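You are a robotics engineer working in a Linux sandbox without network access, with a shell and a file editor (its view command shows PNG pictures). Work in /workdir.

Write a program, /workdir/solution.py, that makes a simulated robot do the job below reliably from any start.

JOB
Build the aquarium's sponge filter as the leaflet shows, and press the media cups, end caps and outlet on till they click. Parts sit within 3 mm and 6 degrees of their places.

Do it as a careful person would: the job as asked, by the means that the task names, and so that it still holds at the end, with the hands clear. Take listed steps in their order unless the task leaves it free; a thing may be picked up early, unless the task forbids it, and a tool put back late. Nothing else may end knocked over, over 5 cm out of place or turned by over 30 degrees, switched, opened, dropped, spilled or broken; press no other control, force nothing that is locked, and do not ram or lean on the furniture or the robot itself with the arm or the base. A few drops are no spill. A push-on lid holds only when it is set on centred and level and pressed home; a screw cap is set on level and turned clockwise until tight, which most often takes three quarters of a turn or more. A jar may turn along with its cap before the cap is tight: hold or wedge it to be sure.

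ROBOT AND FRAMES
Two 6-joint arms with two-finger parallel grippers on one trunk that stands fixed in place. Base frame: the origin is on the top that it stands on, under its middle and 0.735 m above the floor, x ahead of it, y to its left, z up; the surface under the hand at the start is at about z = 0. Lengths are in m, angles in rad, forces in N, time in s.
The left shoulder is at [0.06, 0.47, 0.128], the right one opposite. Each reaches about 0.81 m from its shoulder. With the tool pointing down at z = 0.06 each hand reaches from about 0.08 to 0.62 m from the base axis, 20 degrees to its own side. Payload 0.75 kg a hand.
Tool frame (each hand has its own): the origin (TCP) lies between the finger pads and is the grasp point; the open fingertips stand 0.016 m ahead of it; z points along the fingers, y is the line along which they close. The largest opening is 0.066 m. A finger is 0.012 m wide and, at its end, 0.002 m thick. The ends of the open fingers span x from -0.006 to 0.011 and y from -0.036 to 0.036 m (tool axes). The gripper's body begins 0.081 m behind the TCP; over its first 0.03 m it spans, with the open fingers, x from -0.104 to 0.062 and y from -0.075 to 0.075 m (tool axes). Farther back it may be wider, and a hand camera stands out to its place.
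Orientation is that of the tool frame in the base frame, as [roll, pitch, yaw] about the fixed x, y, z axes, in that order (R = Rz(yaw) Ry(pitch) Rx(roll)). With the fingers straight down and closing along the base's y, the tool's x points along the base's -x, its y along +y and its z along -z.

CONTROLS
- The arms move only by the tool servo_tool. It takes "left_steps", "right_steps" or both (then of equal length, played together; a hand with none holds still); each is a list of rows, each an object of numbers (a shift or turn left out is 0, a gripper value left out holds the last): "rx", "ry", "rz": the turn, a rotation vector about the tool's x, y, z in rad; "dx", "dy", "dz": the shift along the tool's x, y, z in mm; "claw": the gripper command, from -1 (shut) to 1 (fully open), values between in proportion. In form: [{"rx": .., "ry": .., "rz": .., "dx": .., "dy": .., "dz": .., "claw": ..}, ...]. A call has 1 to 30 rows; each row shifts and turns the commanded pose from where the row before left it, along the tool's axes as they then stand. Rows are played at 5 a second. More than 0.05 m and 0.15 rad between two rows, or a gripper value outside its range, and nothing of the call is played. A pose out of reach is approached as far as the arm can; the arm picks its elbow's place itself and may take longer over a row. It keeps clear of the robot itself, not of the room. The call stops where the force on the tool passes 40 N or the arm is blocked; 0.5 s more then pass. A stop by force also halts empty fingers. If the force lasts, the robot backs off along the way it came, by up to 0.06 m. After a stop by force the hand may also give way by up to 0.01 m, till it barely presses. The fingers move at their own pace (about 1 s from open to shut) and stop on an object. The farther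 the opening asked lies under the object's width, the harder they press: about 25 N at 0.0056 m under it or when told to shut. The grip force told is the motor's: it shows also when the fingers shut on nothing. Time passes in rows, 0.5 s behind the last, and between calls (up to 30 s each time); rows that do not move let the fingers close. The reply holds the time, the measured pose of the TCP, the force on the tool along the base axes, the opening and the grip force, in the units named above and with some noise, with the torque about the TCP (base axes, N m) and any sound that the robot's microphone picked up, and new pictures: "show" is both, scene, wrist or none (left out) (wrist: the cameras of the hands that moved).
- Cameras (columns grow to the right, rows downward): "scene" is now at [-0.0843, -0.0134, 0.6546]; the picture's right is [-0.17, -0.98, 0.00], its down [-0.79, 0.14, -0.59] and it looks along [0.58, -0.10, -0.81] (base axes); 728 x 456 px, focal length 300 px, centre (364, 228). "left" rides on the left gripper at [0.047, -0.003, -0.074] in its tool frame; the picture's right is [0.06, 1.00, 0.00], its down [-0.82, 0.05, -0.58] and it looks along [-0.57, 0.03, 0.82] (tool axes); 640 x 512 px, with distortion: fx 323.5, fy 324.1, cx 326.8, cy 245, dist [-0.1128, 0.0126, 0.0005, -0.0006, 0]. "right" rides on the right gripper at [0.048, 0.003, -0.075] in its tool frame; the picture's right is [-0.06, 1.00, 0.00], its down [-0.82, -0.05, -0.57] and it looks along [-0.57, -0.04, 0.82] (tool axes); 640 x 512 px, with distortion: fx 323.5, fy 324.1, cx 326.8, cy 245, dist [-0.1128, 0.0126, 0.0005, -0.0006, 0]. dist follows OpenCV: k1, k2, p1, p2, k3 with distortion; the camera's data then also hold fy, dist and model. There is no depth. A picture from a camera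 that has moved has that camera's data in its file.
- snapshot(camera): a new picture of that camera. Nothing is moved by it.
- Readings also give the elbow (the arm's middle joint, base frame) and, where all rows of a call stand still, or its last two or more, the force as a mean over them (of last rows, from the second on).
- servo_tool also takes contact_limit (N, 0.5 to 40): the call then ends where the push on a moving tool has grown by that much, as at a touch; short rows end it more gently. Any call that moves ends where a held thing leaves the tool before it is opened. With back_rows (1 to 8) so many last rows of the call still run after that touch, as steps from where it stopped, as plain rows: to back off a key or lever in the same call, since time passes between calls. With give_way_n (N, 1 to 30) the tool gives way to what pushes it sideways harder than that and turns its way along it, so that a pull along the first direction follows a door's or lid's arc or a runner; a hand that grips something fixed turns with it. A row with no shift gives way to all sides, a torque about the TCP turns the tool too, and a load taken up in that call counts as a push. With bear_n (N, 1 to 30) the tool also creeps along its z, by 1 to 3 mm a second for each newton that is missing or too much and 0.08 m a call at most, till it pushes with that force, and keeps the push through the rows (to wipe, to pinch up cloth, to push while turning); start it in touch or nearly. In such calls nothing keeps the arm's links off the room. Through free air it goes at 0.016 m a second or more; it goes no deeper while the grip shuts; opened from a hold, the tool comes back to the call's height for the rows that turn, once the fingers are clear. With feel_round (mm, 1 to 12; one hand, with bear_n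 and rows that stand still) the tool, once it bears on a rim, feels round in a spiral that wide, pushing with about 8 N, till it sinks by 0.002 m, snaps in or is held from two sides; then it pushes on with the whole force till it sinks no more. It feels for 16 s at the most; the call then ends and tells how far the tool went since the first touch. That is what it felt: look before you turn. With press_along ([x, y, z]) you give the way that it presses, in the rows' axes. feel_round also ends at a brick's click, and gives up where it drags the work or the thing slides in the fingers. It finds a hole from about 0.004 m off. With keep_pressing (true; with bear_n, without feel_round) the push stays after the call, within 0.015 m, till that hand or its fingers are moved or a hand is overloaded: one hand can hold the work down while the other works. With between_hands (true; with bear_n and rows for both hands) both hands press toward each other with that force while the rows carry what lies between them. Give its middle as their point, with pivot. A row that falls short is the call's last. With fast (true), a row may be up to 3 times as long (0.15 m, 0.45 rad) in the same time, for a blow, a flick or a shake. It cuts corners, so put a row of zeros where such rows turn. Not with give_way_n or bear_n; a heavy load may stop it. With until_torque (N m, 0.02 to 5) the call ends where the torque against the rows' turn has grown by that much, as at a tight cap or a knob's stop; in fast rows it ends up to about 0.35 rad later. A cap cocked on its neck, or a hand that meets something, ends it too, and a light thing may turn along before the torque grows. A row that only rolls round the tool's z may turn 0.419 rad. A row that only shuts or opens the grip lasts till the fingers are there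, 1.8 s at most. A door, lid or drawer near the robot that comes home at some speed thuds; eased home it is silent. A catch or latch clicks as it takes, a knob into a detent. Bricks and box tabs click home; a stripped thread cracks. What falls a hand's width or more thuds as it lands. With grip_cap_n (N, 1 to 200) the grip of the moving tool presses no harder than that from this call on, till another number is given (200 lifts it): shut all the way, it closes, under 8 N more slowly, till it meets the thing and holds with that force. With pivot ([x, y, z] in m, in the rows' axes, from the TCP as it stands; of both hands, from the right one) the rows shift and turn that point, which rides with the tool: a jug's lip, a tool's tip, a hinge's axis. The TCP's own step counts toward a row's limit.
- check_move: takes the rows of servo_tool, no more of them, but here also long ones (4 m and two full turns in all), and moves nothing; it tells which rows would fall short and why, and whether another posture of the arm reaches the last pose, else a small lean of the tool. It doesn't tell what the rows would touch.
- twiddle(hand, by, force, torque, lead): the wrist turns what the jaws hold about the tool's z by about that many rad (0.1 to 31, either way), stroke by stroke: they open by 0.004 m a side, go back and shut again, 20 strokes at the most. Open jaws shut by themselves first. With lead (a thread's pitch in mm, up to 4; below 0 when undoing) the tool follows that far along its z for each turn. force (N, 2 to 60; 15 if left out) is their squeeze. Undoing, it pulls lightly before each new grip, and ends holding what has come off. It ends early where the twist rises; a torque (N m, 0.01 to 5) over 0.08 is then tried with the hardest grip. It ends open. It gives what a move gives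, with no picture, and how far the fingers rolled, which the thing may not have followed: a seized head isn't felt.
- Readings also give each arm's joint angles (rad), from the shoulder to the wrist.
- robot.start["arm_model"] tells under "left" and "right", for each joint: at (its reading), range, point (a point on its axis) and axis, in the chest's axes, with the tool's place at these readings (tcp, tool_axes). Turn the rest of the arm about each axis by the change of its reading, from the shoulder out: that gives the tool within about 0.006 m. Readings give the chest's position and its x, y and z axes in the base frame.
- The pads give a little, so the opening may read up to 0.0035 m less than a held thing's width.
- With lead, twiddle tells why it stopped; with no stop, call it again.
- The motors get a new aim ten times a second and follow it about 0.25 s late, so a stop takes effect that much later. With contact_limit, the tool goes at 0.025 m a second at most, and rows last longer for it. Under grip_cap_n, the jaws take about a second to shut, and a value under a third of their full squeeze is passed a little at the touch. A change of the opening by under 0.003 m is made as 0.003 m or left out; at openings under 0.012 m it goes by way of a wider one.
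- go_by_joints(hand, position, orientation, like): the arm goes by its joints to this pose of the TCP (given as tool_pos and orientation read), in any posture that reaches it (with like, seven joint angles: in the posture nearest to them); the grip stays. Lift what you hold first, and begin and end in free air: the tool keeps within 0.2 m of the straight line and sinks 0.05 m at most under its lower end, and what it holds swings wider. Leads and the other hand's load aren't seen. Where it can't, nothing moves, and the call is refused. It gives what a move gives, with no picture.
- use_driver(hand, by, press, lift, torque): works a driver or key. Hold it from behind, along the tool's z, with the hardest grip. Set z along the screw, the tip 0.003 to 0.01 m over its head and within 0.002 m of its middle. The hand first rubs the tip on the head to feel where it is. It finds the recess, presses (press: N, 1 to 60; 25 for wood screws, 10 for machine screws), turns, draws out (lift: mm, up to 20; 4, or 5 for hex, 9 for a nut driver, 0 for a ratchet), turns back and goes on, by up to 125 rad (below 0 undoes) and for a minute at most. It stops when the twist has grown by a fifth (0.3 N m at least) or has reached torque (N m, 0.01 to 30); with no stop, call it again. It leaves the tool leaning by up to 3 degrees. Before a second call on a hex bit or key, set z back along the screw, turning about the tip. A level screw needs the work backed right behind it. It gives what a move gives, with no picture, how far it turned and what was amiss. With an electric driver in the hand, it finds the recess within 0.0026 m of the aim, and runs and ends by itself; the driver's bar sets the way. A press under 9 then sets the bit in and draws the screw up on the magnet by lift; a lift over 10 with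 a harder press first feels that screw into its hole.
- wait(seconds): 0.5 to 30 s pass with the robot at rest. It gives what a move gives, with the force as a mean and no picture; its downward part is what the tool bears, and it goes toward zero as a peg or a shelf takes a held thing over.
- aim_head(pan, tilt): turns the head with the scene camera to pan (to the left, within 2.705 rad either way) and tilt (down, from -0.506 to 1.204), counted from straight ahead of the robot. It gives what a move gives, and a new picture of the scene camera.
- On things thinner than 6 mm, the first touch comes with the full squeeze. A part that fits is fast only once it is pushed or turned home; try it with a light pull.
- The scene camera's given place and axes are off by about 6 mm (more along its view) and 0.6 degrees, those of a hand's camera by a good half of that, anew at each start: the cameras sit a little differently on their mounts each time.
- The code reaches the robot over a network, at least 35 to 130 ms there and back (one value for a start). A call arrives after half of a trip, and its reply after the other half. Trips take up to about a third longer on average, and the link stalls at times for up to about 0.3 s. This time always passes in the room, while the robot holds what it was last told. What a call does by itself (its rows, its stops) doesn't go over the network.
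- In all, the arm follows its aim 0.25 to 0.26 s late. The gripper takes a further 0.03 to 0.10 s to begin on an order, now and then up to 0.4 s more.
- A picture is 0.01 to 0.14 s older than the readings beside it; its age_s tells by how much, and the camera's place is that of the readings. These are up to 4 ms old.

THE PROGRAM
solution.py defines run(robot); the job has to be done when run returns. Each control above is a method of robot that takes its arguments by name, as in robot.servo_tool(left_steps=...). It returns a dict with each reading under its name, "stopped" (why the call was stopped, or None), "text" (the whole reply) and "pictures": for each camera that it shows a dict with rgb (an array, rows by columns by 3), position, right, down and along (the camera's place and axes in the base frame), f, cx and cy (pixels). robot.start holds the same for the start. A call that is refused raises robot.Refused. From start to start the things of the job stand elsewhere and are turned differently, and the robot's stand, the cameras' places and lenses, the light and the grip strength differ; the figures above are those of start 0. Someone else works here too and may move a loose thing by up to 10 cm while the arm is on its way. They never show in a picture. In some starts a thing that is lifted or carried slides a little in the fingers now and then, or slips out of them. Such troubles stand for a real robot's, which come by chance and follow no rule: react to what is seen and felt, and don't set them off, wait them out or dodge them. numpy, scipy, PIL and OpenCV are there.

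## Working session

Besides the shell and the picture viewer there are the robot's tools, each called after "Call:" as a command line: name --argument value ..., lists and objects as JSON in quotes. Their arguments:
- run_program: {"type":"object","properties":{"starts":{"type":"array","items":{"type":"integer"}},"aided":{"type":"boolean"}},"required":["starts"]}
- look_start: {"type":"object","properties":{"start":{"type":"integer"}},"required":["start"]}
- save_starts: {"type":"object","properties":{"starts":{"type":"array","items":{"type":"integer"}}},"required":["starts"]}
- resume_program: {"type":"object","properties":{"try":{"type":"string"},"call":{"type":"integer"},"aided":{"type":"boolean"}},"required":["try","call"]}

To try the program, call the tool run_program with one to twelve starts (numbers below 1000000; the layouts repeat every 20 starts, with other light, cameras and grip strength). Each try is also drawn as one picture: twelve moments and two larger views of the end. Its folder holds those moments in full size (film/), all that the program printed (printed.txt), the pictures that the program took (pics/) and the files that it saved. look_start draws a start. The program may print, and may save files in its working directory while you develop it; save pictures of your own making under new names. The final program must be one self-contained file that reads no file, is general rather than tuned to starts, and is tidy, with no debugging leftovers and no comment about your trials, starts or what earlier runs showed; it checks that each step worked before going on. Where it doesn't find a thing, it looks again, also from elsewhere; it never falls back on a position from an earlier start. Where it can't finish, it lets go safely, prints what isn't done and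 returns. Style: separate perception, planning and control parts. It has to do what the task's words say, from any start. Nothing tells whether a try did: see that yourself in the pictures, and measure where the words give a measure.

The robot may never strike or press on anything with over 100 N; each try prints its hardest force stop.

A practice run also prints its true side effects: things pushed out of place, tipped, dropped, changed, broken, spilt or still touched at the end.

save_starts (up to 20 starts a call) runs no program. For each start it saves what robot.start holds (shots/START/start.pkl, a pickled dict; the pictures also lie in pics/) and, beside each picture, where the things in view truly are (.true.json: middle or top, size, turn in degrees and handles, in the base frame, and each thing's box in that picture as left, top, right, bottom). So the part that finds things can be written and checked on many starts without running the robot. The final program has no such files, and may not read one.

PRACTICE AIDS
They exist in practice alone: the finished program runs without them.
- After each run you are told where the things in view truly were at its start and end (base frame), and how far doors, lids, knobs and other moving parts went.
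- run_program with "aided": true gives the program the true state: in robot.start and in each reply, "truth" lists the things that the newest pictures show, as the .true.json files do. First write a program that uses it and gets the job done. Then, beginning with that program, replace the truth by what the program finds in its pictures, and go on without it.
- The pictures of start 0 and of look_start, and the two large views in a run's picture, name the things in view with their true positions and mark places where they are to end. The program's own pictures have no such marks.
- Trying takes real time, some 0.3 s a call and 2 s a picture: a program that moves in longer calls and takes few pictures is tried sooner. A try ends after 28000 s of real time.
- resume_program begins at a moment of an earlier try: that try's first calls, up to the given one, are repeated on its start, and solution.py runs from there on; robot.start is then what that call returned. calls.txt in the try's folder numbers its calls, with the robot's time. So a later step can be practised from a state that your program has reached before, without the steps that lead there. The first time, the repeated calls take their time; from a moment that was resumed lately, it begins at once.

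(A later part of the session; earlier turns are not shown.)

```bash
cd /workdir/dev; for s in 21 22 24 26 28 29; do echo "== $s"; grep -E 'CHECK|TROUBLE|RECOVER|SEARCH|refute|  new' ../runs/018_start$s/say.txt | cut -c1-170; done
```

```text
== 21
[42] CHECK cup click True home True [ 0.4  0.7 -0.1 -1.3 -0.1  0. ] cup [339, 50, 56] t0; cup [286, -163, 32] t0; foot [339, -14, 26] t0
[73] CHECK cup click True home True [ 0.5 -0.4  0.1 -1.5 -0.1  0. ] cup [338, 50, 56] t0; cup [339, -78, 56] t0; foot [339, -14, 26] t0
[105] CHECK tube click False home True [-0.4  0.1 -0.6 -0.5 -0.1  0. ] tube [336, -17, 113] t0; foot [336, -17, 26] t0
[113]    refute right strainer False 909 misfit 0.79 share 0.13 [ 414. -146.   52.] strainer [494, -144, 52] t0; strainer [412, -146, 52] t0
[113] TROUBLE the strainer is not where it was
[113] RECOVER strainer [494, -144, 52] t0; strainer [412, -146, 52] t0
[148] CHECK stra click False home True [-0.8 -0.4  2.4 -0.5 -0.5  0. ] strainer [334, 48, 111] t0; strainer [412, -146, 52] t0; foot [335, -16, 26] t0
[184] CHECK stra click False home True [-0.4 -0.1  1.1 -0.2 -0.1  0. ] strainer [334, 44, 111] t0; strainer [335, -84, 111] t0; foot [334, -19, 26] t0
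[215] CHECK spon click False home True [-0.8  0.3  1.5 -0.2 -0.5  0. ] sponge [333, 45, 113] t0; sponge [341, -263, 39] t0; foot [334, -19, 26] t0
[247] CHECK spon click False home True [-0.6 -0.5  0.7 -0.  -0.2  0. ] sponge [334, 45, 113] t0; sponge [335, -84, 113] t0; foot [334, -19, 26] t0
[288] CHECK cap click True home True [-0.  -0.6  1.5 -0.9 -0.9  0. ] cap [372, 270, 18] t0; cap [334, 44, 152] t0; foot [334, -19, 26] t0
[321] CHECK cap click True home True [-0.2  0.3  1.2 -0.   0.5  0. ] cap [335, -83, 152] t0; cap [334, 44, 152] t0; foot [334, -19, 26] t0
[330]    refute right sponge False 667 misfit 0.17 share 0.19 [342. -88. 114.] sponge [334, 45, 113] t0; sponge [335, -83, 113] t0
[332]    refute right media cup False 2000 misfit 0.46 share 0.20 [341. -88.  56.] cup [334, 45, 56] t0; cup [335, -83, 56] t0
[355] CHECK outl click True home True [-0.9 -0.6  1.   0.6 -0.5  2.3] outlet [328, -20, 199] t0; foot [334, -19, 26] t0
== 22
[39]    refute right strainer True 189 misfit 0.92 share -0.64 [ 435. -115.   36.] strainer [484, 120, 52] t0; strainer [445, -117, 21] t95
[54]    new stra [ 438. -116.   33.] t69 0.60/0.97  strainer [484, 120, 52] t0; strainer [445, -117, 21] t95
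[83]    refute left strainer False 292 misfit 0.54 share 0.23 [ 439. -116.   33.] strainer [484, 120, 52] t0; strainer [445, -117, 21] t95
[83]    new stra [ 450. -119.   21.] t95 0.64/0.76  strainer [484, 120, 52] t0; strainer [445, -117, 21] t95
[84] CHECK cup click True home True [ 0.2  0.8 -0.  -1.1 -0.1  0. ] cup [338, 51, 56] t0; cup [278, -239, 32] t0; foot [339, -13, 26] t0
[135] CHECK cup click True home True [ 0.1 -0.4 -1.9  4.3 -0.8  0. ] cup [339, 52, 56] t0; cup [339, -76, 56] t0; foot [339, -12, 26] t0
[170] CHECK tube click False home True [ 0.5 -0.2  0.3  0.8  0.1  0. ] tube [339, -13, 113] t0; foot [339, -12, 26] t0
[203] CHECK stra click False home True [0.2 0.1 0.6 0.8 0.1 0. ] strainer [339, 51, 111] t0; strainer [252, -155, 20] t95; foot [339, -13, 26] t0
[211]    new stra [ 258. -158.   19.] t95 0.71/0.83  strainer [339, 51, 111] t0; strainer [252, -155, 20] t95
[235]    refute right strainer False 1071 misfit 0.75 share 0.15 [342. -79. 110.] strainer [339, 50, 111] t0; strainer [339, -78, 111] t0
[236] CHECK stra click False home True [ 0.3 -0.3  0.3  0.2  0.2  0. ] strainer [339, 50, 111] t0; strainer [339, -78, 111] t0; foot [339, -14, 26] t0
[270] CHECK spon click False home True [-0.2  0.1  0.9  1.2  0.5  0. ] sponge [340, 51, 113] t0; sponge [398, -252, 39] t0; foot [339, -14, 26] t0
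[307] CHECK spon click False home True [-0.1  0.2  1.2  0.6 -0.3  0. ] sponge [340, 51, 113] t0; sponge [339, -78, 113] t0; foot [339, -14, 26] t0
[339] CHECK cap click True home True [ 0.3 -0.2  1.   0.2 -0.3  0. ] cap [339, 50, 152] t0; cap [461, -328, 18] t0; foot [339, -14, 26] t0
[371] CHECK cap click True home True [0.2 0.1 1.7 0.3 0.8 0. ] cap [339, 50, 152] t0; cap [339, -78, 152] t0; foot [339, -14, 26] t0
[408] CHECK outl click True home True [ 0.1  0.   2.   0.   0.5 -1.1] outlet [333, -14, 199] t0; foot [339, -14, 26] t0
== 24
[64] CHECK cup click True home True [ 0.3  0.1 -0.9 -0.6 -0.2  0. ] cup [487, 116, 32] t0; cup [338, 47, 56] t0; foot [338, -17, 26] t0
[72]    refute left sponge False 2754 misfit 0.16 share 0.84 [450. 257.  39.] sponge [445, 255, 39] t0; sponge [447, -363, 39] t0
[72]    new spon [450. 257.  39.] t0 0.84/0.93  sponge [445, 255, 39] t0; sponge [447, -363, 39] t0
[79] TROUBLE the left arm stopped in row 10 (left hand): the held thing left the tool; the commanded pose is now the measured one
[79] RECOVER cup [492, 131, 32] t0; cup [338, 47, 56] t0
[84] SEARCH {'media cup': 1}
[86]    new cup [498. 133.  32.] t0 0.63/0.90  cup [492, 131, 32] t0; cup [338, 47, 56] t0
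[115] CHECK cup click True home True [-0.1  0.9  0.6 -0.7  0.1  0. ] cup [338, -80, 56] t0; cup [338, 48, 56] t0; foot [338, -16, 26] t0
[146] CHECK tube click False home True [-0.1 -0.3 -0.5 -0.8  0.1  0. ] tube [337, -19, 113] t0; foot [337, -19, 26] t0
[220] CHECK stra click False home True [-0.4 -0.2  0.4 -0.5  0.   0. ] strainer [336, 45, 111] t0; strainer [288, -217, 52] t0; foot [337, -18, 26] t0
[254] CHECK stra click False home True [-0.3  0.6  0.6 -0.3  0.1  0. ] strainer [336, 45, 111] t0; strainer [336, -82, 111] t0; foot [336, -19, 26] t0
[289] CHECK spon click False home True [-0.3 -0.4  1.  -0.4 -0.   0. ] sponge [337, 45, 113] t0; sponge [447, -363, 39] t0; foot [336, -19, 26] t0
[320] CHECK spon click False home True [-0.3  0.5  1.1 -0.1  0.3  0. ] sponge [337, 45, 113] t0; sponge [337, -82, 113] t0; foot [336, -19, 26] t0
[356] CHECK cap click True home True [-0.3 -0.2  0.7 -0.4 -0.2  0. ] cap [288, 325, 18] t0; cap [337, 45, 152] t0; foot [336, -19, 26] t0
[400] CHECK cap click True home True [-0.2  0.6  1.2 -1.1  0.5  0. ] cap [337, -82, 152] t0; cap [337, 45, 152] t0; foot [336, -19, 26] t0
[435] CHECK outl click True home True [-0.2 -0.3  0.9  0.4 -0.2 -1.1] outlet [331, -19, 199] t0; foot [336, -19, 26] t0
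== 26
[46] CHECK cup click True home True [ 0.2 -0.2 -0.  -0.8  0.4  0. ] cup [279, 160, 32] t0; cup [339, 48, 56] t0; foot [339, -16, 26] t0
[78] CHECK cup click True home True [ 0.2  0.   0.1 -0.8 -0.1  0. ] cup [338, -78, 56] t0; cup [339, 50, 56] t0; foot [338, -14, 26] t0
[106] CHECK tube click False home True [-0.3 -0.3 -0.3 -0.7 -0.1  0. ] tube [338, -14, 113] t0; foot [338, -14, 26] t0
[140] CHECK stra click False home True [ 0.  -0.2  0.5 -0.4 -0.1  0. ] strainer [338, 52, 111] t0; strainer [417, -39, 52] t0; foot [337, -12, 26] t0
[146]    refute right foot False 7127 misfit 0.44 share 0.41 [342. -15.  26.] foot [337, -12, 26] t0
[173] CHECK stra click False home True [-0.3  0.2  1.3 -0.   0.1  0. ] strainer [338, 52, 111] t0; strainer [339, -76, 111] t0; foot [338, -12, 26] t0
[208] CHECK spon click False home True [-1.   0.1  1.5 -0.2 -0.2  0. ] sponge [337, 52, 113] t0; sponge [354, -294, 39] t0; foot [338, -12, 26] t0
[262] CHECK spon click False home True [-0.1  0.1  1.7  0.3 -0.2  0. ] sponge [337, 52, 113] t0; sponge [338, -76, 113] t0; foot [338, -12, 26] t0
[294] CHECK cap click True home True [-0.2 -0.4  1.8 -0.5 -1.4  0. ] cap [338, 52, 152] t0; cap [514, -97, 18] t0; foot [338, -12, 26] t0
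[325]    refute left end cap False 483 misfit 0.60 share 0.32 [342. -79. 152.] cap [338, 52, 152] t0; cap [338, -77, 152] t0
[325] CHECK cap click True home True [-0.2  0.   1.7 -0.4 -0.2  0. ] cap [338, 52, 152] t0; cap [338, -77, 152] t0; foot [338, -12, 26] t0
[361] CHECK outl click True home True [-0.2 -0.4  2.1  0.6 -0.2  3. ] outlet [332, -13, 199] t0; foot [338, -12, 26] t0
== 28
[21]    refute left media cup True 3385 misfit 0.73 share -0.62 [467. 176.  32.] cup [479, 227, 32] t0; cup [352, -242, 32] t0
[21]    new cup [481. 228.  32.] t0 0.53/0.93  cup [479, 227, 32] t0; cup [352, -242, 32] t0
[21] TROUBLE the media cup is not where it was
[21] RECOVER cup [479, 227, 32] t0; cup [352, -242, 32] t0
[78] CHECK cup click True home True [-0.3  0.2  1.  -1.9 -0.5  0. ] cup [339, 49, 56] t0; cup [352, -242, 32] t0; foot [339, -15, 26] t0
[110] CHECK cup click True home True [ 0.1 -0.3  0.5 -1.1  0.2  0. ] cup [339, 49, 56] t0; cup [339, -79, 56] t0; foot [339, -15, 26] t0
[140] CHECK tube click False home True [ 0.1 -0.2 -0.8 -1.1  0.5  0. ] tube [339, -17, 113] t0; foot [339, -17, 26] t0
[172] CHECK stra click False home True [-0.4  0.3  0.5 -0.7 -0.1  0. ] strainer [338, 49, 111] t0; strainer [495, -145, 52] t0; foot [338, -16, 26] t0
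[205] CHECK stra click False home True [-0.4 -0.1  0.8 -0.4 -0.   0. ] strainer [338, 49, 111] t0; strainer [337, -80, 111] t0; foot [338, -15, 26] t0
[240] CHECK spon click False home True [-0.2  0.   1.1 -1.  -0.8  0. ] sponge [338, 48, 113] t0; sponge [451, -276, 39] t0; foot [338, -15, 26] t0
[273] CHECK spon click False home True [ 0.1  0.1  1.1 -0.3  0.3  0. ] sponge [338, 48, 113] t0; sponge [338, -80, 113] t0; foot [338, -15, 26] t0
[306] CHECK cap click True home True [-0.5 -0.2  0.7 -0.5  0.3  0. ] cap [338, 49, 152] t0; cap [356, -371, 18] t0; foot [338, -15, 26] t0
[338] CHECK cap click True home True [-0.1  1.3  1.2 -0.7 -3.8  0. ] cap [338, 49, 152] t0; cap [337, -79, 152] t0; foot [338, -15, 26] t0
[371] CHECK outl click True home True [-0.1 -0.1  1.2  0.7 -0.1  2.3] outlet [332, -16, 199] t0; foot [338, -15, 26] t0
== 29
[64] CHECK cup click True home True [-0.3 -0.9 -0.3 -1.4 -1.3  0. ] cup [338, -3, 56] t0; cup [473, -235, 32] t0; foot [339, -67, 26] t0
[96] CHECK cup click True home True [-0.4 -0.1  0.7 -2.   0.3  0. ] cup [338, -4, 56] t0; cup [339, -132, 56] t0; foot [338, -68, 26] t0
[129] CHECK tube click False home True [-0.1  0.3 -0.5 -0.1 -0.1  0. ] tube [336, -66, 113] t0; foot [336, -65, 26] t0
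[162] CHECK stra click False home True [ 0.2 -0.   0.5 -0.2 -0.   0. ] strainer [336, -2, 111] t0; strainer [311, 64, 20] t95; foot [336, -65, 26] t0
[197]    refute right media cup False 761 misfit 0.36 share 0.03 [ 339. -130.   55.] cup [335, -4, 56] t0; cup [336, -132, 56] t0
[198] CHECK stra click False home True [ 0.2  0.   2.3 -0.1  0.3  0. ] strainer [336, -4, 111] t0; strainer [336, -132, 111] t0; foot [336, -68, 26] t0
[259] CHECK spon click False home True [ 0.1 -0.3 -0.   0.2  0.   0. ] sponge [335, -4, 113] t0; sponge [410, -365, 39] t0; foot [336, -68, 26] t0
[289] CHECK spon click False home True [-0.1  0.5  1.1  0.3  0.5  0. ] sponge [335, -4, 113] t0; sponge [336, -132, 113] t0; foot [336, -68, 26] t0
[294]    refute left end cap True 830 misfit 0.83 share -0.79 [339. 195.  18.] cap [261, 157, 18] t0; cap [317, -301, 18] t0
[294]    new cap [266. 160.  18.] t0 0.45/0.96  cap [261, 157, 18] t0; cap [317, -301, 18] t0
[324] CHECK cap click True home True [-0.   0.2  0.1  0.6  0.   0. ] cap [336, -3, 152] t0; cap [317, -301, 18] t0; foot [336, -67, 26] t0
[359] CHECK cap click True home True [-0.2  0.6  0.9  0.4  0.4  0. ] cap [336, -3, 152] t0; cap [336, -131, 152] t0; foot [336, -67, 26] t0
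[392] CHECK outl click True home True [-0.   0.2  1.   0.9 -0.5  0.6] outlet [330, -68, 199] t0; foot [336, -67, 26] t0
```

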